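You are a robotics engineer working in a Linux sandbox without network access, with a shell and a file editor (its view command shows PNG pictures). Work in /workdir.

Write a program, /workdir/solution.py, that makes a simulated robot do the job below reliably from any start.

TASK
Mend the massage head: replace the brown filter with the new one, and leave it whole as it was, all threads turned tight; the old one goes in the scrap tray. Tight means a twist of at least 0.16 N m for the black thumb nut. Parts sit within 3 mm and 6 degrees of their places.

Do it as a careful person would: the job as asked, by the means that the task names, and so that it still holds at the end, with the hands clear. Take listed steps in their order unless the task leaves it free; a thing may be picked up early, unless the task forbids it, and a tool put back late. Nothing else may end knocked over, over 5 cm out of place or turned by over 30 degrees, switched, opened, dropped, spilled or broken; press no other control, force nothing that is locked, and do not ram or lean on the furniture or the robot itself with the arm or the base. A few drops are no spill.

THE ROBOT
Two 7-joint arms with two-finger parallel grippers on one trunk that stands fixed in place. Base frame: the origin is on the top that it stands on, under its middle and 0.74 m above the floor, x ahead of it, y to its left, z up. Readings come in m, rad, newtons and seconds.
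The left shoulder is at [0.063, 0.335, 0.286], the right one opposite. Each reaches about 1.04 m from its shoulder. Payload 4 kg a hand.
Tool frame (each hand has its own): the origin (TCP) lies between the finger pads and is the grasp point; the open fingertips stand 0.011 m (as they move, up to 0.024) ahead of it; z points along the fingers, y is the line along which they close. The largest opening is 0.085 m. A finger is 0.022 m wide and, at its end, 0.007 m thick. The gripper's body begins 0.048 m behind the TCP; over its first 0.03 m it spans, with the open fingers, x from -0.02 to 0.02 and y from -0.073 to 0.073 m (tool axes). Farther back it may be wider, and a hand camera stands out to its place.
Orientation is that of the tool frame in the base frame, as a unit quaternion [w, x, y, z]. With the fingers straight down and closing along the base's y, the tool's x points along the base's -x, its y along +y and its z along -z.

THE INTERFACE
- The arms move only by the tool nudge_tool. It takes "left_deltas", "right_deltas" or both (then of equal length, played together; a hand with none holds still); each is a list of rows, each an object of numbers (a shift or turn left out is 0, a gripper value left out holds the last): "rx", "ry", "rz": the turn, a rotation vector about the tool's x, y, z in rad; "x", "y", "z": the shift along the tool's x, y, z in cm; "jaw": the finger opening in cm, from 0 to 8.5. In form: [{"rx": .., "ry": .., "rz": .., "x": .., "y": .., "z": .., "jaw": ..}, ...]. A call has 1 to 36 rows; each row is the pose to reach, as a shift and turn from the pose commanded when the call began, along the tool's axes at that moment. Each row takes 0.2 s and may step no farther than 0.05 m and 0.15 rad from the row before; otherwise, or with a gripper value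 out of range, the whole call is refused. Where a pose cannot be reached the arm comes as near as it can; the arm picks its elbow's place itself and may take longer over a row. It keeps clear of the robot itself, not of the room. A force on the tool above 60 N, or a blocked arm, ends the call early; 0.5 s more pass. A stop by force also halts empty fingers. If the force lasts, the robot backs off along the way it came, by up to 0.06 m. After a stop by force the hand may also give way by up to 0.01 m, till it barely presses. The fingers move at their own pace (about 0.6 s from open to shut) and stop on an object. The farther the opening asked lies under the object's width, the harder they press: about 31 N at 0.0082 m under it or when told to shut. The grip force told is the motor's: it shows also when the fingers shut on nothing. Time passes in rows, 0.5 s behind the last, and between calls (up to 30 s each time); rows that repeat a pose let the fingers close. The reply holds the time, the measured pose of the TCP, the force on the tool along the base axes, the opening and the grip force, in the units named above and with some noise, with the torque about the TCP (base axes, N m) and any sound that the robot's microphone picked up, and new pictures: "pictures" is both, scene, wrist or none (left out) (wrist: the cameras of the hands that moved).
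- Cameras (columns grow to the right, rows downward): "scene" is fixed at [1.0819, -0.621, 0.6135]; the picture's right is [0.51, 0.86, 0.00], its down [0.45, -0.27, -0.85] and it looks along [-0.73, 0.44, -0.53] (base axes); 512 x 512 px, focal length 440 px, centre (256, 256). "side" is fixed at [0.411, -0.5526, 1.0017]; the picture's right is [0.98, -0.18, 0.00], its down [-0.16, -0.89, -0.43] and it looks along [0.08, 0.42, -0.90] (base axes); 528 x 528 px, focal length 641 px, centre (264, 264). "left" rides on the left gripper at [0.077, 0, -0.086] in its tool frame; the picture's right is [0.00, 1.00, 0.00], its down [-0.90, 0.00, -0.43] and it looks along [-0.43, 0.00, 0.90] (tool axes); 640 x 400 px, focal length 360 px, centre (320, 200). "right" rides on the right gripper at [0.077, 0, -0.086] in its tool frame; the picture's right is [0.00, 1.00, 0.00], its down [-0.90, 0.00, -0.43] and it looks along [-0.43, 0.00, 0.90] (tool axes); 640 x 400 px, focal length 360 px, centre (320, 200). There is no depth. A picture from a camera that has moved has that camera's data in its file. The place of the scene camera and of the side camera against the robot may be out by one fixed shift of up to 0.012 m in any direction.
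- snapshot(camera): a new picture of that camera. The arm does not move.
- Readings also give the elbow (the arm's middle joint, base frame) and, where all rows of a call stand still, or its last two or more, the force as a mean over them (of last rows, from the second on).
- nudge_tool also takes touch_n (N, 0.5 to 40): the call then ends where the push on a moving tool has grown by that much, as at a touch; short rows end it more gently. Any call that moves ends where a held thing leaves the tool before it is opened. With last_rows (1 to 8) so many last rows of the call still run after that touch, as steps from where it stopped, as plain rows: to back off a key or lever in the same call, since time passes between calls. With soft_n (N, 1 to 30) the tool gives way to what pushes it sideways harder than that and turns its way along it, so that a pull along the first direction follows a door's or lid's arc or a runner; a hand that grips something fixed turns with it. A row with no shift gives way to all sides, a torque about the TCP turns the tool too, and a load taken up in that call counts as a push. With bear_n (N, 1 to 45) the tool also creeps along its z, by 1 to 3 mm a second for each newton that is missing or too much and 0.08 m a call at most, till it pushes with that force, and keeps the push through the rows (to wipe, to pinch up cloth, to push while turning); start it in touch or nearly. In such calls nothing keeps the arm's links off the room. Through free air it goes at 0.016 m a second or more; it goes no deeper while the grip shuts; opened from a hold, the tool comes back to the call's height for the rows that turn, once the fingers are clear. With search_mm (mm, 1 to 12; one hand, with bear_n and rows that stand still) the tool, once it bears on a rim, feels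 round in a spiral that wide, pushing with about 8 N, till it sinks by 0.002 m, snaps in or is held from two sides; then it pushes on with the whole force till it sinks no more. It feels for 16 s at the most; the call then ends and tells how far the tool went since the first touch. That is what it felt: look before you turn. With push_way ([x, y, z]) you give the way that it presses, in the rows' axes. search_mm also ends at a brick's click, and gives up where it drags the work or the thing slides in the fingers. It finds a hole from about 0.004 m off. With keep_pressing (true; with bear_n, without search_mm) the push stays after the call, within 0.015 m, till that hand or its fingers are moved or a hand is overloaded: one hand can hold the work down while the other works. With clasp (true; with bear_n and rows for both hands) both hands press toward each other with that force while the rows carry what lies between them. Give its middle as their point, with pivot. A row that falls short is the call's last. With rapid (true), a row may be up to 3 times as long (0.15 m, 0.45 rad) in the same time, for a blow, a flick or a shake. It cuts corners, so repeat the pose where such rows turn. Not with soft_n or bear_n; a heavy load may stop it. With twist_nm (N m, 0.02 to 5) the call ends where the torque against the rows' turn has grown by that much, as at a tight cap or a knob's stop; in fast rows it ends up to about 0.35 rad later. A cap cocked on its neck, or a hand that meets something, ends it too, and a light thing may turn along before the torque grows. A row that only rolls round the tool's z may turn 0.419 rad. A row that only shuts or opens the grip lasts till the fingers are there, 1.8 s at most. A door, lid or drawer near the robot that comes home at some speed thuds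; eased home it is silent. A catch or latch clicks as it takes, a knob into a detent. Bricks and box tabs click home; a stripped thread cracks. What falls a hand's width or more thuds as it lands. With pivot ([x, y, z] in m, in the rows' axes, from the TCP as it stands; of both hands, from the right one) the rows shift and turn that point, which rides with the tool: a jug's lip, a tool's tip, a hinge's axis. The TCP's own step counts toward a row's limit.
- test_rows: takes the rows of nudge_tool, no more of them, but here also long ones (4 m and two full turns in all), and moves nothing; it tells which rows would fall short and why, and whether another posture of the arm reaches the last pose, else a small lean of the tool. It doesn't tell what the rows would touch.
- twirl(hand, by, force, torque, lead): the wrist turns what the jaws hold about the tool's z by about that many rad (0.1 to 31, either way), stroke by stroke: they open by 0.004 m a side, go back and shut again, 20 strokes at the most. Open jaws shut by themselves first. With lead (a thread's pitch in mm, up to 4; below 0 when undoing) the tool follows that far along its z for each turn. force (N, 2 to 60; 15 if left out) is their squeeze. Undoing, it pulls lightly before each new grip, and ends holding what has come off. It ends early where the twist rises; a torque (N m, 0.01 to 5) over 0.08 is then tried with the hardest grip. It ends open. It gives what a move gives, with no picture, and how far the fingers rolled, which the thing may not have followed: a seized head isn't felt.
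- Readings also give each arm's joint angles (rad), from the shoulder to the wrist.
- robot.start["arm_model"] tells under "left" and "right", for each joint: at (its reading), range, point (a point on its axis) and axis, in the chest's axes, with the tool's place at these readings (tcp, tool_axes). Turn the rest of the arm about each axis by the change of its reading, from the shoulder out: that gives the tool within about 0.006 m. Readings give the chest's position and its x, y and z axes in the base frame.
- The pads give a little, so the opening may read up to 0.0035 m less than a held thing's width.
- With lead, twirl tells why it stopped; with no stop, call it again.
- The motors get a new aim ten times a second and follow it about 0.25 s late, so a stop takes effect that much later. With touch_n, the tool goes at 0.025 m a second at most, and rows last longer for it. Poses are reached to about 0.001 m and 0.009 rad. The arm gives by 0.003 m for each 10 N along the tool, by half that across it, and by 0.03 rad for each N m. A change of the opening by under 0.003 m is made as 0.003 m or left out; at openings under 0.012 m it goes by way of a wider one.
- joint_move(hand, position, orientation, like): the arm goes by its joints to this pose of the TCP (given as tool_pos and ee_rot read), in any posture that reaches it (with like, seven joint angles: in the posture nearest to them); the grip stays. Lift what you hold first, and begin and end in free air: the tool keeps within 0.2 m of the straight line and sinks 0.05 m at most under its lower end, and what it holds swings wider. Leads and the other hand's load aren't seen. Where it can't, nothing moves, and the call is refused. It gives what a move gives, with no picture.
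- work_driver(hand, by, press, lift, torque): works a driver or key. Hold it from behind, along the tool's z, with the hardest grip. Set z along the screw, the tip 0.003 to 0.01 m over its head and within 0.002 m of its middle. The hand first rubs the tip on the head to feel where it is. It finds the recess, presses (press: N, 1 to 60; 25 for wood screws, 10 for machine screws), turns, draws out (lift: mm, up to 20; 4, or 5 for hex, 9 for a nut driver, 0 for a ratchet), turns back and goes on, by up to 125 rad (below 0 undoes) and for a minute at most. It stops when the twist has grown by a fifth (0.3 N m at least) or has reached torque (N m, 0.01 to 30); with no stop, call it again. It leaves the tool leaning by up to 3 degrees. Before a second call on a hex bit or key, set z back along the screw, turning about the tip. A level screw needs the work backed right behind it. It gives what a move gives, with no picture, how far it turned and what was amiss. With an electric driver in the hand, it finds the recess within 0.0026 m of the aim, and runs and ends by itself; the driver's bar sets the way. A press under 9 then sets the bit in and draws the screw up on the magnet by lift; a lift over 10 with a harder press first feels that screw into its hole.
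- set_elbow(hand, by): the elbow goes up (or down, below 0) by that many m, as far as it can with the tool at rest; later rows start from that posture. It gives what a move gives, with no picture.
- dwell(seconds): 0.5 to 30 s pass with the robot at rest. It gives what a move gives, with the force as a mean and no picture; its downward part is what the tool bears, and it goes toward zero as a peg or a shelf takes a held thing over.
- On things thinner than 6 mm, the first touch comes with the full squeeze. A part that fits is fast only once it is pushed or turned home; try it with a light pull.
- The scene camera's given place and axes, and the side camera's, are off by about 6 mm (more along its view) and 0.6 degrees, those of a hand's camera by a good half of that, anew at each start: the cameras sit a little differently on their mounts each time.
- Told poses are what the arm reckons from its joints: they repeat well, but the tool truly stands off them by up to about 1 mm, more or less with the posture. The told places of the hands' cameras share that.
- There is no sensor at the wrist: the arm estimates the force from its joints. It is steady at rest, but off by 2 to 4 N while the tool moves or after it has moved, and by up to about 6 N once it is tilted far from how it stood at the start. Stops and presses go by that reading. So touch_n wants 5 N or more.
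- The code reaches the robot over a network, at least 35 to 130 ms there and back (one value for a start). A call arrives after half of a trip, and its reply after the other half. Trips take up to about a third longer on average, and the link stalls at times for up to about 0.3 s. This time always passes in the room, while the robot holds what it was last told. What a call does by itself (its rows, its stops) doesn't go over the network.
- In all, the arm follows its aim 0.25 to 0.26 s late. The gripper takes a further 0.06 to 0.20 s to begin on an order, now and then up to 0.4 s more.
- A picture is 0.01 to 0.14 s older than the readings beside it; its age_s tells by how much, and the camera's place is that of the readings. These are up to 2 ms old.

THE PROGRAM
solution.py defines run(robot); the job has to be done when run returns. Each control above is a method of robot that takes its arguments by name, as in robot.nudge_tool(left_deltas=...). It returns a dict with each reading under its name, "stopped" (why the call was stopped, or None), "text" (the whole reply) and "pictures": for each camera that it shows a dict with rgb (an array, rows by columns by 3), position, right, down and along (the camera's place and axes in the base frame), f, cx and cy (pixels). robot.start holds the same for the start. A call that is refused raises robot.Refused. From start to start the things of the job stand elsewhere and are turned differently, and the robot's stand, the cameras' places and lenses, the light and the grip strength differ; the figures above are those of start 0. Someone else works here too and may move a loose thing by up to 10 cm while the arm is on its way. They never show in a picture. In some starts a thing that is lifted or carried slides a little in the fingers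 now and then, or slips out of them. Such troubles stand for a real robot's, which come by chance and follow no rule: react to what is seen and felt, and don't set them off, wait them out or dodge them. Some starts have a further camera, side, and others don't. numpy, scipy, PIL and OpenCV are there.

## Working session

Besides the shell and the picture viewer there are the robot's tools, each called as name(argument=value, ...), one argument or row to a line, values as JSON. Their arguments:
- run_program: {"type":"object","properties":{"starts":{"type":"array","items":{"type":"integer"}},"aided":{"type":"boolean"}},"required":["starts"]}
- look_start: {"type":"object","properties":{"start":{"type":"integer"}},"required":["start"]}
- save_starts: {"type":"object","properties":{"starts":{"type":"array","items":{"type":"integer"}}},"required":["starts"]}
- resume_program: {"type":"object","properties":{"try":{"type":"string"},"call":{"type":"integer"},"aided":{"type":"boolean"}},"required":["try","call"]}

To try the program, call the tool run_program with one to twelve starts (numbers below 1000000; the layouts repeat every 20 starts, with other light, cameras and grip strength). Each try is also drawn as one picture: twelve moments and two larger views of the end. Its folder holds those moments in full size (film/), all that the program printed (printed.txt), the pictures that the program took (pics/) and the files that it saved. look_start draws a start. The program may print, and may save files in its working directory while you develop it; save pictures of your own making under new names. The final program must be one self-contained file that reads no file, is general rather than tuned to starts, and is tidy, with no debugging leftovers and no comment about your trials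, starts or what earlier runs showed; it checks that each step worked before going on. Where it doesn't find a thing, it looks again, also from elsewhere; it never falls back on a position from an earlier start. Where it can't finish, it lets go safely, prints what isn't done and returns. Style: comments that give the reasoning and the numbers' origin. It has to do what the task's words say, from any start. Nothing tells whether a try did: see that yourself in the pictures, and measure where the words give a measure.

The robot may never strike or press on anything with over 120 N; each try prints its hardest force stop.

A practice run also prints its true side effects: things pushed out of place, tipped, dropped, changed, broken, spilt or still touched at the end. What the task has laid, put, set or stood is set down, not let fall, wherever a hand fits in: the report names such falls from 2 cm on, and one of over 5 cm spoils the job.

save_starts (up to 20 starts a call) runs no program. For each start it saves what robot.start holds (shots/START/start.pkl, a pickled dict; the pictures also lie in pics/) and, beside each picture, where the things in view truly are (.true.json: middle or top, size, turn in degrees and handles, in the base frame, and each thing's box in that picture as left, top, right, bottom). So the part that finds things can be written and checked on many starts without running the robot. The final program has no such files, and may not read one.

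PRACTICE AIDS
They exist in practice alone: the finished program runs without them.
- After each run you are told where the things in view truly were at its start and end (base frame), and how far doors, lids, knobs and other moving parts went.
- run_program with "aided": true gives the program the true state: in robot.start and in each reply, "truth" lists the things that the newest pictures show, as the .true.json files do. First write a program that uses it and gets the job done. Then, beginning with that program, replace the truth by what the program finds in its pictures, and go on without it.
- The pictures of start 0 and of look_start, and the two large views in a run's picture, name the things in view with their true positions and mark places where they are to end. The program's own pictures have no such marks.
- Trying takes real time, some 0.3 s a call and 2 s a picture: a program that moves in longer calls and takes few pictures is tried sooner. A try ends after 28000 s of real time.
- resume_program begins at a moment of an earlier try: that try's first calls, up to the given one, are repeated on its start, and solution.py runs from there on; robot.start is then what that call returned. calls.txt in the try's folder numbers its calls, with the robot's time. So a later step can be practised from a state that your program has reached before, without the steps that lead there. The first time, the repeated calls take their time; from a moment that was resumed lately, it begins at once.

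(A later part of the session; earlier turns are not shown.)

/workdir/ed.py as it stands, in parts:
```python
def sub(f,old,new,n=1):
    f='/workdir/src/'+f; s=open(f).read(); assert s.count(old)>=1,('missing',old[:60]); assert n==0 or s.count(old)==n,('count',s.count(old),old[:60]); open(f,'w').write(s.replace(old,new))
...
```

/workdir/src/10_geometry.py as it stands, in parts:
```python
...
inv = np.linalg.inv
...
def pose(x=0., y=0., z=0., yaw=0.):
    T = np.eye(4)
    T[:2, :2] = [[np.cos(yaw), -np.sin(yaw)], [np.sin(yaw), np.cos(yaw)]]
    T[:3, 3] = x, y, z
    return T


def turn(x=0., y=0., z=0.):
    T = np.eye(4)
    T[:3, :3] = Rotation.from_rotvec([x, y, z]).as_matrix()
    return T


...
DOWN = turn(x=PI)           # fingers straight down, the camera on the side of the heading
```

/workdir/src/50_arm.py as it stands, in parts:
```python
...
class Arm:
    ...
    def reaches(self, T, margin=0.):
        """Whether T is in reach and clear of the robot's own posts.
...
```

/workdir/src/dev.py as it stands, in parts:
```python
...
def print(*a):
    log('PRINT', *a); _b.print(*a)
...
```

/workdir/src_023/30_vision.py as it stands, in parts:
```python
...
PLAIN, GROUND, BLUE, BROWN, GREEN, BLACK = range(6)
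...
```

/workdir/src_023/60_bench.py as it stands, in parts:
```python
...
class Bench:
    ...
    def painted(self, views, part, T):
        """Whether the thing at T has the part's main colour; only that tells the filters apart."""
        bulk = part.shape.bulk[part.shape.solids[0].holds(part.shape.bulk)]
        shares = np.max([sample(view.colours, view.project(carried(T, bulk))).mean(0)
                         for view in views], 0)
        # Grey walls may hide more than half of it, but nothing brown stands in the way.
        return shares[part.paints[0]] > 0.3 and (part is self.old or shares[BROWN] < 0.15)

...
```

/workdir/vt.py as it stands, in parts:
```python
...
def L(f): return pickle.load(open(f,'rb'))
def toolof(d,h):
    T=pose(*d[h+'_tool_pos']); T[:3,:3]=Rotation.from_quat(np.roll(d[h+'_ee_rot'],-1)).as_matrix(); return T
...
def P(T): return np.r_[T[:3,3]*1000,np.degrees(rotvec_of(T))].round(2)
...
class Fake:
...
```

```bash
cd /workdir && cat src/dev.py src/inject.py; cat tmp/h.py; cat vt.py; cat rep.py; cat ed.py; cat py
```

```text
# ---------------------------------------------------------------- development wrapper (not in the final file)
import pickle as _pk, builtins as _b, time as _time, traceback as _tb
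_inner = run
_log = None
def log(*a):
    _b.print(*a, file=_log); _log.flush()
def print(*a):
    log('PRINT', *a); _b.print(*a)
_B=[]
def _world(): return _B and dict(mount=_B[0].mount,grip=_B[0].grip,held=_B[0].held and _B[0].parts.index(_B[0].held),parts=[(p.name,p.pose,p.seated,p.sure) for p in _B[0].parts])
class _Spy:
    def __init__(s, r):
        s._r = r; s.start = r.start; s.Refused = r.Refused; s.n = 0; s.last = r.start; s.seen = set()
        if 'arm_model' not in s.start: s.start = dict(s.start, arm_model=_MODEL)
        _pk.dump(s.start, open('c000.pkl', 'wb'))
    def __getattr__(s, name):
        def call(**kw):
            try: r = getattr(s._r, name)(**kw)
            except s.Refused as e:
                log('REFUSED', name, e); raise
            s.n += 1
            h = kw.get('hand') or kw.get('camera') or ('left' if 'left_deltas' in kw else 'right')
            if h not in ('left', 'right'): h = 'right'
            if 'clock' in r: s.last = r
            if r.get('pictures'): _pk.dump({**s.last, **r, 'world': _world()}, open(f'c{s.n:03d}.pkl', 'wb'))
            ex = [l[:150] for l in r['text'].split('\n') if not l.startswith(('left_', 'right_', 'chest', 'clock', 'left joints', 'right joints', 'stops so'))]
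            o = {k: (len(v) if isinstance(v, list) else v) for k, v in kw.items() if k not in('hand','camera','position','orientation','like')}
            if name=='snapshot': log(s.n,'snap',kw['camera'])
            elif h+'_tool_pos' in r:
                log(s.n, r['clock'], name[:5], *o.values(), 'p', r[h+'_tool_pos'], 'F', r[h+'_force'], 'Mz', r[h+'_moment'][2], 'w', r[h+'_grip_width'], r[h+'_grasp_force'], 'J', [round(v,2) for v in r[h+'_joint angles']], *ex)
            else: log(s.n,name,*ex)
            for t in r.get('truth') or []:
                if 'centre' in t:
                    key = (t['name'], tuple(t['centre']), t.get('yaw'), t.get('tilt'))
                    if key not in s.seen: s.seen.add(key); log('      T', *key)
            return r
        return call
def run(robot):
    global _log
    _log = open('log.txt', 'w')
    np.set_printoptions(precision=4, suppress=True, linewidth=200)
    t=_time.process_time(); w=_time.time()
    try: _inner(_Spy(robot))
    except Exception:
        log(_tb.format_exc()); raise
    log('cpu',_time.process_time()-t,'wall',_time.time()-w)
def _P(T): return np.r_[T[:3,3]*1000,np.degrees([yaw_of(T),np.arccos(min(1,abs(T[2,2])))])].round(1)
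def _hook():
    init=Bench.__init__
    def i(self,r): init(self,r); _B.append(self)
    Bench.__init__=i
    fit=Bench.fit
    def f(self,view,part,T,*a,**k):
        t=_time.process_time(); R,s=fit(self,view,part,T,*a,**k)
        log('   FIT',part.name,_P(R),round(s,2),'moved',_P(inv(T)@R),'cpu',round(_time.process_time()-t,2)); return R,s
    Bench.fit=f
    def wrapm(C,name):
        g=getattr(C,name)
        def f(self,*a,**k):
            log('>>',name,*[x.name for x in a if isinstance(x,Part)])
            r=g(self,*a,**k)
            if name=='examine': log('<<',name,r,_P(a[0].pose),round(a[0].pose[2,2],2))
            if name=='detect': log('<<',name,*map(_P,r))
            if name=='recognise': log('<<',name,round(r[0],2),_P(r[1]))
            if name=='calibrate': log('<< mount',self.mount[:3,3]*1000,np.degrees(rotvec_of(self.mount)),_P(self.housing.pose))
            if name=='reserve': log('<< spot',_P(a[0].spot))
            if name in('twist_let_go','lower','insert'): log('<<',name,r)
            if name=='carry': log('<< slid',self.slid)
            return r
        setattr(C,name,f)
    for n in('examine','detect','calibrate','recognise'): wrapm(Bench,n)
    if 'Job' in globals():
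        for n in('take','park','seat','unscrew','screw_on','inspect','withdraw','turn_over','scrap','reserve','twist_let_go','lower','insert','carry'):
            if hasattr(Job,n): wrapm(Job,n)
if 'Bench' in globals(): _hook()
_MODEL = {'left': {'at': [0.54245, 0.66672, -0.58224, 0.81455, 0.35116, 1.73276, 2.18149], 'range': [[-3.05433, 3.05433], [-2.19911, 2.19911], [-3.05433, 3.05433], [0.03491, 2.53073], [-3.05433, 3.05433], [-2.04204, 2.04204], [-3.05433, 3.05433]], 'point': [[0.06, 0.33, -0.1283], [0.0628, 0.3346, 0.0], [0.1775, 0.2729, 0.1654], [0.2838, 0.2026, 0.3328], [0.3967, 0.031, 0.3691], [0.4565, -0.0547, 0.3864], [0.4564, -0.0552, 0.219]], 'axis': [[0.0, 0.0, -1.0], [0.5162, 0.8565, 0.0], [0.5297, -0.3193, 0.7858], [0.8013, 0.4923, -0.3401], [0.5659, -0.8081, 0.1635], [0.8192, 0.5735, -0.0008], [0.0006, -0.0023, -1.0]], 'slides': [False, False, False, False, False, False, False], 'tcp': [0.4565, -0.0555, 0.0769], 'tool_axes': [[-1.0, -0.0001, -0.0006], [-0.0001, 1.0, -0.0023], [0.0006, -0.0023, -1.0]]}, 'right': {'at': [-0.2604, 0.4393, 0.53093, 1.35752, -0.21974, 1.40359, -2.35567], 'range': [[-3.05433, 3.05433], [-2.19911, 2.19911], [-3.05433, 3.05433], [0.03491, 2.53073], [-3.05433, 3.05433], [-2.04204, 2.04204], [-3.05433, 3.05433]], 'point': [[0.06, -0.33, -0.1283], [0.0586, -0.3352, 0.0], [0.1434, -0.3644, 0.1904], [0.2341, -0.3829, 0.3795], [0.3836, -0.5237, 0.3433], [0.4575, -0.5975, 0.3256], [0.4575, -0.5974, 0.1582]], 'axis': [[0.0, 0.0, 1.0], [0.2574, 0.9663, 0.0], [-0.4109, 0.1095, -0.9051], [0.6648, 0.7153, -0.2153], [-0.6966, 0.6977, 0.1669], [0.7076, 0.7066, -0.0005], [0.0007, -0.0001, 1.0]], 'slides': [False, False, False, False, False, False, False], 'tcp': [0.4574, -0.5974, 0.0161], 'tool_axes': [[-1.0, 0.0001, 0.0007], [0.0001, 1.0, 0.0001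], [-0.0007, 0.0001, -1.0]]}}

def _inject():
    play=Arm.play; lift=Job.lift; S=dict(n=None,done=set(),rng=None)
    def l(self,part,*a):
        if S['rng'] is None: S['rng']=np.random.default_rng(int(abs(self.mount[0,3])*1e7)+_SEED)
        key=self.parts.index(part),part.seated
        S['n']=None
        if key[0] in _DROPS and key not in S['done'] and key!=(8,False) and (part.seated or self.new.seated or part is self.new):
            S['done'].add(key); S['n']=S['rng'].integers(4,44)
        return lift(self,part,*a)
    def p(self,poses,openings=None,**o):
        J=_B[0]
        if J.held and S['n'] is not None and not openings:
            if S['n']<len(poses)+3:
                k=int(np.clip(S['n'],1,len(poses))); S['n']=None
                play(self,poses[:k],{max(0,k-2):J.width+.008}); play(self,[self.aim]*3)
                log('PRINT injected drop',J.held.name,_P(inv(J.housing.pose)@self.tool@inv(J.grip)))
                self.jaws(0); return 'injected'
            S['n']-=len(poses)+3
        return play(self,poses,openings,**o)
    Arm.play=p; Job.lift=l
    ins=Job.insert
    def i(self,goal):
        a=S['rng'].uniform(0,2*PI); e=_OFF*MM*np.array([np.cos(a),np.sin(a)])*(self.held not in S['done']); S['done'].add(self.held)
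        n=self.robot.n; r=ins(self,goal@pose(*e)); log('PRINT offset',self.held.name,(e/MM).round(1),'calls',self.robot.n-n,r); return r
    Job.insert=i
    globals()['print']=lambda *a:log('PRINT',*a)
    if _SHORT: steps=Job.steps; Job.steps=lambda self:steps(self)[:-3]
_inject()
from vt import *
r='031_start92'; fs=[f'runs/{r}/c{n:03d}.pkl' for n in(389,391,393)]
J=jobat(fs[0]); vs=[V(f,J.mount) for f in fs]; p=J.nuts[1]; mid=pose(.295,-.102,0)
others=J.others(p)
taken = [carried(T, shape.middle) for shape, T in others if shape is p.shape]
for T in hunt(vs,p.shape,p.paints,mid,.02,taken):
    m,s,_=refine(vs,J.bodies(p,T),others,T,p.spans(4*MM,.1,4*MM,.1)); T=p.squared(m@T)
    print(P(T),round(s,2),J.possible(p,T),[J.in_sight(v,p,T) for v in vs],J.painted(vs,p,T)); last=T
grid([overlay(v,[(p.shape,last)],others,k=3,crop=(last,50)) for v in vs],3)
"""dev: load the source modules, helpers for overlays"""
import glob,pickle,sys,time
from PIL import Image
for _f in sorted(glob.glob('/workdir/src/[1-9]0_*.py')): exec(compile(open(_f).read(),_f,'exec'))
from tags import tags
np.set_printoptions(precision=4,suppress=True,linewidth=200)
def L(f): return pickle.load(open(f,'rb'))
def toolof(d,h):
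    T=pose(*d[h+'_tool_pos']); T[:3,:3]=Rotation.from_quat(np.roll(d[h+'_ee_rot'],-1)).as_matrix(); return T
def V(f,mount=np.eye(4)):
    d=L(f); h=[k for k in d['pictures'] if k in('left','right')][0]
    v=View(d['pictures'][h],mount); v.tool=toolof(d,h); v.mask_fingers(v.tool,d[h+'_grip_width']); v.d=d; return v
def TR(d,name,near=None):
    c=[t for t in d['truth'] if name in t['name'] and 'centre' in t]
    if not c: return None
    t=min(c,key=lambda t:0 if near is None else norm(near[:3,3]-t['centre']))
    T=pose(t['centre'][0],t['centre'][1],t['centre'][2] if 'roller' in name else t['foot_top_z'][0],np.radians(t['yaw']))
    return T@pose(y=-0.013) if 'massage' in name else T
def overlay(v,bodies,others=(),k=2,crop=None,mask=True):
    im=(255*(v.rgb/255)**0.75)
    if mask: im[...,2]+=50*(v.clear<0.5)
    im=cv2.resize(im.clip(0,255).astype(np.uint8),None,fx=k,fy=k,interpolation=cv2.INTER_CUBIC)
    if bodies:
        p,n=v.edges(bodies,others)
        if len(p):
            uv=v.project(p); m=v.match(uv,n,2)
            for u,mm in zip(uv,m): cv2.circle(im,tuple(int(round(16*((c+.5)*k-.5))) for c in u),18,(0,255,0) if abs(mm)<1 else (255,0,0),-1,cv2.LINE_AA,4)
    if crop is not None:
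        c=v.project(crop[0][:3,3]); r=crop[1]; x0=int(np.clip(c[0]-r,0,640-2*r)); y0=int(np.clip(c[1]-r,0,400-2*r)); im=im[y0*k:(y0+2*r)*k,x0*k:(x0+2*r)*k]
    return im
def grid(ims,cols,out='tmp/a.png'):
    w=max(i.shape[1] for i in ims);h=max(i.shape[0] for i in ims)
    W=Image.new('RGB',(w*cols,h*((len(ims)+cols-1)//cols)))
    for k,i in enumerate(ims): W.paste(Image.fromarray(i),(k%cols*w,k//cols*h))
    W.save(out)
def whole(H,n=7):
    return [(HOUSING,H),(FILTER,H@pose(z=.008)),(ROLLER,H@pose(.024,0,.0465)),(ROLLER,H@pose(-.024,0,.0465)),(FRAME,H@pose(z=.052)),(NUT,H@pose(.07,0,.057)),(NUT,H@pose(-.07,0,.057))][:n]
def P(T): return np.r_[T[:3,3]*1000,np.degrees(rotvec_of(T))].round(2)
import json
def shot(s):
    st=L(f'shots/{s}/start.pkl'); th={}
    for f in glob.glob(f'shots/{s}/**/*.true.json',recursive=True):
        d=json.load(open(f)); d=d if isinstance(d,list) else d.get('things',d)
        for t in d:
            if 'centre' in t: th[t['name'],tuple(t['centre'])]=t
    st['truth']=list(th.values()); return st
def W(f):
    """view with the run's final mount"""
    last=sorted(glob.glob(f.rsplit('/',1)[0]+'/c*.pkl'))[-1]
    return V(f,L(last)['world']['mount'])
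class Fake:
    Refused=KeyError
    def __init__(s,d): s.start=L(d+'/c000.pkl')
def jobat(f,sure=None):
    """a Job with the world as it was at picture f"""
    d=f.rsplit('/',1)[0]; J=Job(Fake(d)); r=L(f); w=r['world']; h=[k for k in r['pictures']][0]
    J.arm=Arm(J.robot,h); J.arm.reply=r; J.arm.aim=J.arm.tool; J.mount=w['mount']; J.grip=w['grip']
    J.held=J.parts[w['held']] if w['held'] else None
    for p,(n,T,se,su) in zip(J.parts,w['parts']): p.pose,p.seated,p.sure=(np.eye(4) if T is None else T),se,su
    J.overview=[V(g,J.mount) for g in sorted(glob.glob(d+'/c*.pkl'))[1:4]]
    return J
def planpic(J):
    pts,c=plan(J.overview,pose(*J.board.pose[:2,3],.008),.4,.002)
    im=(c[...,BLUE,None]*[90,120,160]+c[...,BROWN,None]*[220,160,100]+c[...,PLAIN,None]*[200,200,200]).astype(np.uint8).copy()
    px=lambda p:np.int32((p[...,1::-1]-pts[0,0,1::-1])/.002)
    for p in J.parts:
        for T,col in((p.pose,(0,0,0)),(p.spot,(255,0,0))):
            if T is not None: cv2.polylines(im,[px(carried(T,p.shape.high*[[1,1,0],[1,-1,0],[-1,-1,0],[-1,1,0]]))],True,col)
    for q in J.arm.posts: cv2.circle(im,tuple(map(int,px(q))),25,(0,255,0))
    return im
def fits(run,name):
    """(picture file, share) of each logged fit of that part"""
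    import re
    out=[];f=None
    for l in open(f'runs/{run}/log.txt'):
        m=re.match(r'(\d+) snap',l)
        if m: f=f'runs/{run}/c{int(m[1]):03d}.pkl'
        m=re.match(r'\s+FIT '+name+r' \[.*?\] ([\d.]+) moved',l)
        if m: out.append((f,float(m[1])))
    return out
"""dev: short report of a run from its log"""
import sys,re,os
for d in sys.argv[1:]:
    ls=open(d+'/log.txt').read().split('\n'); out=[];n=0;tw=[];step=''
    for l in ls:
        m=re.match(r'(\d+) ',l)
        if m: n=int(m[1])
        if l.startswith(('>> screw_on','>> unscrew')): tw.append('|')
        if l.startswith('<< twist'): tw.append('%.2f'%float(l.split()[-1]))
        if l.startswith(('>> take',)): step=l[8:]
        if l.startswith('PRINT') and 'Done:' not in l: out.append(f'{n}:{l[6:90]}')
        if 'slid True' in l: out.append(f'{n}:slid {step}')
        if '<< lower False' in l: out.append(f'{n}:lowerFalse {step}')
        if re.match(r'\d+ [\d.]+ nudge 3 \d+ \d+ p',l): out.append(f'{n}:search {step}')
        if m and 'J [' in l:
            ex=l.split(']')[-1].strip() if l.rstrip().endswith(']') else l[l.index('J ['):].split(']',1)[1].strip()
            if ex and 'by as much as was asked' not in ex and 'torque grew' not in ex: out.append(f'{n}:{ex[:110]}')
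        if l.startswith(('REFUSED','Traceback')): out.append(f'{n}:{l[:150]}')
    print(os.path.basename(d),' '.join(tw)); [print('   ',o) for o in out]
def sub(f,old,new,n=1):
    f='/workdir/src/'+f; s=open(f).read(); assert s.count(old)>=1,('missing',old[:60]); assert n==0 or s.count(old)==n,('count',s.count(old),old[:60]); open(f,'w').write(s.replace(old,new))
def span(f,a,b,new):
    f='/workdir/src/'+f; s=open(f).read(); i=s.index(a); j=s.index(b,i+1) if b else len(s); open(f,'w').write(s[:i]+new+s[j:])
#!/bin/sh
PYTHONPATH=$PYTHONPATH:/workdir OMP_NUM_THREADS=1 OPENBLAS_NUM_THREADS=1 exec python3 "$@"
```

```bash
cd /workdir && cat > tmp/e1.py <<'E'
from ed import *
sub('60_bench.py',"(part is self.old or shares[BROWN] < 0.15)","(part is not self.new or shares[BROWN] < 0.15)")
E
./py tmp/e1.py && ./py tmp/h.py
cat > tmp/k.py <<'E'
from vt import *
# sign of lean in turn_over
rng=np.random.default_rng(0)
for i in range(6):
    grip=np.eye(4); 
    # tool in part frame: part tilted
    grip=pose(yaw=rng.uniform(-3,3))@DOWN@turn(y=rng.uniform(-1.5,1.5))
    lean=np.arctan2(grip[2,0],-grip[2,2])
    best=max(np.linspace(-1.6,1.6,321),key=lambda l:(DOWN@turn(y=l)@inv(grip))[2,2])
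    print(round(lean,2),round(best,2))
# reach: compare old and new on all logged tool poses in earlier runs
import re
bad=0;n=0
for d in sorted(glob.glob('runs/02[234]_start*')):
    fs=sorted(glob.glob(d+'/c*.pkl'))[1:]
    F=Fake(d); 
    r=L(fs[-1]); h=[k for k in r['pictures']][0]; A=Arm(F,h)
    for f in fs[:8]+fs[8::5]:
        r=L(f); T=toolof(r,h); n+=1
        if not A.reaches(T): bad+=1; print(f,P(T),r[h+'_joint angles'])
print(n,bad)
E
time ./py tmp/k.py
```

```text
[ 301.41 -112.2    12.68  -39.77  -82.4   -40.48] 0.82 True [True, True, True] True
[ 301.49 -112.12   12.72  -39.45  -82.59  -40.1 ] 0.83 True [True, True, True] True
[ 301.41 -112.18   12.69  -39.68  -82.38  -40.42] 0.82 True [True, True, True] True
[ 301.41 -112.2    12.69  -39.87  -82.48  -40.51] 0.83 True [True, True, True] True
[ 301.43 -112.17   12.69  -39.78  -82.69  -40.29] 0.82 True [True, True, True] True
[ 301.39 -112.22   12.65  -39.84  -82.44  -40.51] 0.83 True [True, True, True] True
-0.69 -0.69
-1.45 -1.45
1.24 1.24
0.69 0.69
1.31 1.31
-1.49 -1.49
498 0
real	0m1.754s
user	0m0.963s
sys	0m0.245s
```

```bash
cd /workdir && (cat src/[1-7]0_*.py src/dev.py; echo "_DROPS={3,4};_SEED=0;_SHORT=False;_OFF=0"; cat src/inject.py) > solution.py && python3 -m py_compile solution.py && python3 -m pyflakes solution.py 2>&1 | head
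```

```text
python3.13: No module named pyflakes
```

run_program(
  starts=[84,86,87,89,92,94,85,88],
  aided=true,
)

```text
start 84: the program ran to its end; ended at 1141 s after 503 calls; force stops 0; side effects: none; picture: runs/033_start84/film.png
truly, at the start (base frame, m): massage head middle [0.261, -0.1, 0.043], turned 83.0 degrees; new filter middle [0.172, -0.337, 0.019], turned 90.0 degrees; green roller middle [0.271, -0.125, 0.055], turned 83.0 degrees; green roller middle [0.277, -0.077, 0.055], turned 83.0 degrees; grey sealing frame middle [0.274, -0.101, 0.069], turned 83.0 degrees; black thumb nut middle [0.265, -0.171, 0.075], turned 83.0 degrees; black thumb nut middle [0.283, -0.032, 0.075], turned 83.0 degrees; brown filter middle [0.274, -0.101, 0.027], turned 83.0 degrees; scrap tray top [0.195, 0.09, 0.012], turned 90.0 degrees; scrap tray middle [0.195, 0.09, 0.019], turned 90.0 degrees; service board middle [0.24, -0.1, 0.004], turned 90.0 degrees
truly, at the end (base frame, m): massage head middle [0.262, -0.101, 0.043], turned 83.0 degrees; new filter middle [0.275, -0.103, 0.027], turned 82.0 degrees; green roller middle [0.271, -0.126, 0.054], turned 82.0 degrees; green roller middle [0.278, -0.079, 0.054], turned 82.0 degrees; grey sealing frame middle [0.274, -0.102, 0.069], turned 83.0 degrees; black thumb nut middle [0.265, -0.172, 0.075], turned 155.0 degrees; black thumb nut middle [0.283, -0.033, 0.075], turned -48.0 degrees; brown filter middle [0.197, 0.089, 0.023], turned 90.0 degrees; scrap tray top [0.195, 0.089, 0.012], turned 90.0 degrees; service board middle [0.24, -0.101, 0.004], turned 90.0 degrees; scrap tray middle [0.195, 0.089, 0.019], turned 90.0 degrees

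start 86: the program ran to its end; ended at 1022 s after 458 calls; force stops 0; side effects: none; picture: runs/033_start86/film.png
truly, at the start (base frame, m): massage head middle [0.387, -0.208, 0.043], turned 11.0 degrees; new filter middle [0.142, -0.124, 0.019], turned 168.0 degrees; green roller middle [0.366, -0.225, 0.055], turned 11.0 degrees; green roller middle [0.413, -0.216, 0.055], turned 11.0 degrees; grey sealing frame middle [0.389, -0.221, 0.069], turned 11.0 degrees; black thumb nut middle [0.321, -0.234, 0.075], turned 11.0 degrees; black thumb nut middle [0.458, -0.207, 0.075], turned 11.0 degrees; brown filter middle [0.389, -0.221, 0.027], turned 11.0 degrees; scrap tray top [0.59, -0.145, 0.012], turned 0.0 degrees; scrap tray middle [0.59, -0.145, 0.019], turned 0.0 degrees; service leaflet middle [0.506, 0.256, 0.133], turned -1.0 degrees; service board middle [0.4, -0.19, 0.004], turned 0.0 degrees
truly, at the end (base frame, m): massage head middle [0.387, -0.209, 0.043], turned 11.0 degrees; new filter middle [0.39, -0.222, 0.027], turned -168.0 degrees; green roller middle [0.366, -0.226, 0.054], turned 11.0 degrees; green roller middle [0.413, -0.217, 0.054], turned 11.0 degrees; grey sealing frame middle [0.39, -0.222, 0.069], turned 11.0 degrees; black thumb nut middle [0.321, -0.235, 0.075], turned 75.0 degrees; black thumb nut middle [0.459, -0.208, 0.075], turned 143.0 degrees; brown filter middle [0.591, -0.142, 0.023], turned 1.0 degrees; scrap tray top [0.591, -0.145, 0.012], turned 0.0 degrees; service board middle [0.401, -0.19, 0.004], turned 0.0 degrees; scrap tray middle [0.591, -0.145, 0.019], turned 0.0 degrees; service leaflet middle [0.506, 0.256, 0.133], turned -1.0 degrees

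start 87: the program ran to its end; ended at 1133 s after 483 calls; force stops 0; side effects: none; picture: runs/033_start87/film.png
truly, at the start (base frame, m): massage head middle [0.277, -0.158, 0.043], turned 85.0 degrees; new filter middle [0.272, -0.345, 0.019], turned 17.0 degrees; green roller middle [0.288, -0.183, 0.055], turned 85.0 degrees; green roller middle [0.292, -0.136, 0.055], turned 85.0 degrees; grey sealing frame middle [0.29, -0.16, 0.069], turned 85.0 degrees; black thumb nut middle [0.284, -0.229, 0.075], turned 85.0 degrees; black thumb nut middle [0.296, -0.09, 0.075], turned 85.0 degrees; brown filter middle [0.29, -0.16, 0.027], turned 85.0 degrees; scrap tray top [0.224, 0.076, 0.012], turned 87.0 degrees; service board middle [0.259, -0.116, 0.004], turned 87.0 degrees; scrap tray middle [0.224, 0.076, 0.019], turned 87.0 degrees
truly, at the end (base frame, m): massage head middle [0.277, -0.159, 0.043], turned 85.0 degrees; new filter middle [0.29, -0.161, 0.027], turned -95.0 degrees; green roller middle [0.289, -0.184, 0.054], turned 85.0 degrees; green roller middle [0.292, -0.137, 0.054], turned 85.0 degrees; grey sealing frame middle [0.29, -0.161, 0.069], turned 85.0 degrees; black thumb nut middle [0.284, -0.23, 0.075], turned -154.0 degrees; black thumb nut middle [0.296, -0.091, 0.075], turned -154.0 degrees; brown filter middle [0.226, 0.075, 0.023], turned 86.0 degrees; scrap tray top [0.224, 0.076, 0.012], turned 87.0 degrees; service board middle [0.259, -0.117, 0.004], turned 87.0 degrees; scrap tray middle [0.224, 0.076, 0.019], turned 87.0 degrees

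start 89: the program ran to its end; ended at 1071 s after 443 calls; force stops 0; side effects: none; picture: runs/033_start89/film.png
truly, at the start (base frame, m): massage head middle [0.288, -0.114, 0.043], turned 85.0 degrees; new filter middle [0.266, -0.264, 0.019], turned -124.0 degrees; green roller middle [0.299, -0.139, 0.055], turned 85.0 degrees; green roller middle [0.303, -0.091, 0.055], turned 85.0 degrees; grey sealing frame middle [0.301, -0.115, 0.069], turned 85.0 degrees; black thumb nut middle [0.295, -0.185, 0.075], turned 85.0 degrees; black thumb nut middle [0.307, -0.045, 0.075], turned 85.0 degrees; brown filter middle [0.301, -0.115, 0.027], turned 85.0 degrees; scrap tray top [0.222, 0.046, 0.012], turned 89.0 degrees; scrap tray middle [0.222, 0.046, 0.019], turned 89.0 degrees; service board middle [0.264, -0.145, 0.004], turned 89.0 degrees
truly, at the end (base frame, m): massage head middle [0.288, -0.118, 0.043], turned 85.0 degrees; new filter middle [0.301, -0.12, 0.027], turned -95.0 degrees; green roller middle [0.299, -0.143, 0.054], turned 85.0 degrees; green roller middle [0.303, -0.095, 0.054], turned 85.0 degrees; grey sealing frame middle [0.301, -0.118, 0.069], turned 85.0 degrees; black thumb nut middle [0.294, -0.189, 0.075], turned 127.0 degrees; black thumb nut middle [0.307, -0.049, 0.075], turned 29.0 degrees; brown filter middle [0.225, 0.047, 0.023], turned 89.0 degrees; scrap tray top [0.221, 0.047, 0.012], turned 88.0 degrees; service board middle [0.264, -0.145, 0.004], turned 89.0 degrees; scrap tray middle [0.221, 0.047, 0.019], turned 88.0 degrees

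start 92: the program ran to its end; ended at 1164 s after 499 calls; force stops 0; side effects: none; picture: runs/033_start92/film.png
truly, at the start (base frame, m): massage head middle [0.421, -0.239, 0.043], turned -11.0 degrees; new filter middle [0.197, -0.168, 0.019], turned -76.0 degrees; green roller middle [0.395, -0.248, 0.055], turned -11.0 degrees; green roller middle [0.442, -0.257, 0.055], turned -11.0 degrees; grey sealing frame middle [0.419, -0.252, 0.069], turned -11.0 degrees; black thumb nut middle [0.35, -0.239, 0.075], turned -11.0 degrees; black thumb nut middle [0.487, -0.266, 0.075], turned -11.0 degrees; brown filter middle [0.419, -0.252, 0.027], turned -11.0 degrees; scrap tray top [0.632, -0.206, 0.012], turned -3.0 degrees; service board middle [0.441, -0.242, 0.004], turned -3.0 degrees; service leaflet middle [0.495, 0.283, 0.133], turned 5.0 degrees; scrap tray middle [0.632, -0.206, 0.019], turned -3.0 degrees
truly, at the end (base frame, m): massage head middle [0.425, -0.239, 0.043], turned -12.0 degrees; new filter middle [0.422, -0.251, 0.027], turned 168.0 degrees; green roller middle [0.398, -0.247, 0.054], turned -12.0 degrees; green roller middle [0.446, -0.257, 0.054], turned -12.0 degrees; grey sealing frame middle [0.422, -0.252, 0.069], turned -13.0 degrees; black thumb nut middle [0.354, -0.237, 0.075], turned -88.0 degrees; black thumb nut middle [0.491, -0.266, 0.075], turned 108.0 degrees; brown filter middle [0.633, -0.207, 0.023], turned 178.0 degrees; scrap tray top [0.633, -0.206, 0.012], turned -3.0 degrees; service board middle [0.442, -0.242, 0.004], turned -2.0 degrees; scrap tray middle [0.633, -0.206, 0.019], turned -3.0 degrees; service leaflet middle [0.495, 0.283, 0.133], turned 5.0 degrees

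start 94: the program ran to its end; ended at 447 s after 163 calls; force stops 0; side effects: none; picture: runs/033_start94/film.png
truly, at the start (base frame, m): massage head middle [0.267, -0.1, 0.043], turned 79.0 degrees; new filter middle [0.236, -0.289, 0.019], turned 125.0 degrees; green roller middle [0.275, -0.126, 0.055], turned 79.0 degrees; green roller middle [0.284, -0.079, 0.055], turned 79.0 degrees; grey sealing frame middle [0.28, -0.103, 0.069], turned 79.0 degrees; black thumb nut middle [0.267, -0.172, 0.075], turned 79.0 degrees; black thumb nut middle [0.293, -0.034, 0.075], turned 79.0 degrees; brown filter middle [0.28, -0.103, 0.027], turned 79.0 degrees; scrap tray top [0.216, 0.066, 0.012], turned 89.0 degrees; service board middle [0.257, -0.125, 0.004], turned 89.0 degrees; scrap tray middle [0.216, 0.066, 0.019], turned 89.0 degrees
truly, at the end (base frame, m): massage head middle [0.269, -0.095, 0.043], turned 81.0 degrees; new filter middle [0.236, -0.289, 0.019], turned 125.0 degrees; green roller middle [0.278, -0.12, 0.054], turned 81.0 degrees; green roller middle [0.285, -0.073, 0.054], turned 81.0 degrees; grey sealing frame middle [0.282, -0.097, 0.069], turned 81.0 degrees; black thumb nut middle [0.228, -0.201, 0.02], turned 170.0 degrees; black thumb nut middle [0.293, -0.028, 0.075], turned 81.0 degrees; brown filter middle [0.282, -0.097, 0.027], turned 81.0 degrees; scrap tray top [0.216, 0.066, 0.012], turned 89.0 degrees; service board middle [0.256, -0.125, 0.004], turned 89.0 degrees; scrap tray middle [0.216, 0.066, 0.019], turned 89.0 degrees

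start 85: the program ran to its end; ended at 343 s after 98 calls; force stops 0; side effects: none; picture: runs/033_start85/film.png
truly, at the start (base frame, m): massage head middle [0.271, -0.094, 0.043], turned 85.0 degrees; new filter middle [0.306, -0.278, 0.019], turned 16.0 degrees; green roller middle [0.282, -0.119, 0.055], turned 85.0 degrees; green roller middle [0.285, -0.071, 0.055], turned 85.0 degrees; grey sealing frame middle [0.284, -0.095, 0.069], turned 85.0 degrees; black thumb nut middle [0.278, -0.165, 0.075], turned 85.0 degrees; black thumb nut middle [0.289, -0.026, 0.075], turned 85.0 degrees; brown filter middle [0.284, -0.095, 0.027], turned 85.0 degrees; scrap tray top [0.212, 0.084, 0.012], turned 93.0 degrees; service board middle [0.268, -0.103, 0.004], turned 93.0 degrees; scrap tray middle [0.212, 0.084, 0.019], turned 93.0 degrees
truly, at the end (base frame, m): massage head middle [0.271, -0.094, 0.043], turned 86.0 degrees; new filter middle [0.306, -0.278, 0.019], turned 16.0 degrees; green roller middle [0.282, -0.119, 0.054], turned 86.0 degrees; green roller middle [0.286, -0.072, 0.054], turned 86.0 degrees; grey sealing frame middle [0.284, -0.095, 0.069], turned 86.0 degrees; black thumb nut middle [0.231, -0.016, 0.018], turned 84.0 degrees; black thumb nut middle [0.289, -0.025, 0.075], turned 86.0 degrees; brown filter middle [0.284, -0.095, 0.027], turned 86.0 degrees; scrap tray top [0.212, 0.084, 0.012], turned 93.0 degrees; service board middle [0.268, -0.103, 0.004], turned 93.0 degrees; scrap tray middle [0.212, 0.084, 0.019], turned 93.0 degrees

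start 88: the program ran to its end; ended at 1118 s after 476 calls; force stops 0; side effects: none; picture: runs/033_start88/film.png
truly, at the start (base frame, m): massage head middle [0.268, -0.091, 0.043], turned 92.0 degrees; new filter middle [0.293, -0.287, 0.019], turned 22.0 degrees; green roller middle [0.282, -0.115, 0.055], turned 92.0 degrees; green roller middle [0.28, -0.067, 0.055], turned 92.0 degrees; grey sealing frame middle [0.281, -0.091, 0.069], turned 92.0 degrees; black thumb nut middle [0.284, -0.161, 0.075], turned 92.0 degrees; black thumb nut middle [0.279, -0.021, 0.075], turned 92.0 degrees; brown filter middle [0.281, -0.091, 0.027], turned 92.0 degrees; scrap tray top [0.225, 0.091, 0.012], turned 87.0 degrees; service board middle [0.261, -0.101, 0.004], turned 87.0 degrees; scrap tray middle [0.225, 0.091, 0.019], turned 87.0 degrees
truly, at the end (base frame, m): massage head middle [0.271, -0.089, 0.043], turned 91.0 degrees; new filter middle [0.284, -0.09, 0.027], turned -89.0 degrees; green roller middle [0.285, -0.113, 0.054], turned 91.0 degrees; green roller middle [0.282, -0.066, 0.054], turned 91.0 degrees; grey sealing frame middle [0.284, -0.089, 0.069], turned 91.0 degrees; black thumb nut middle [0.285, -0.159, 0.075], turned -152.0 degrees; black thumb nut middle [0.282, -0.019, 0.075], turned 179.0 degrees; brown filter middle [0.225, 0.09, 0.023], turned 87.0 degrees; scrap tray top [0.223, 0.09, 0.012], turned 88.0 degrees; service board middle [0.261, -0.102, 0.004], turned 87.0 degrees; scrap tray middle [0.223, 0.09, 0.019], turned 88.0 degrees
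```

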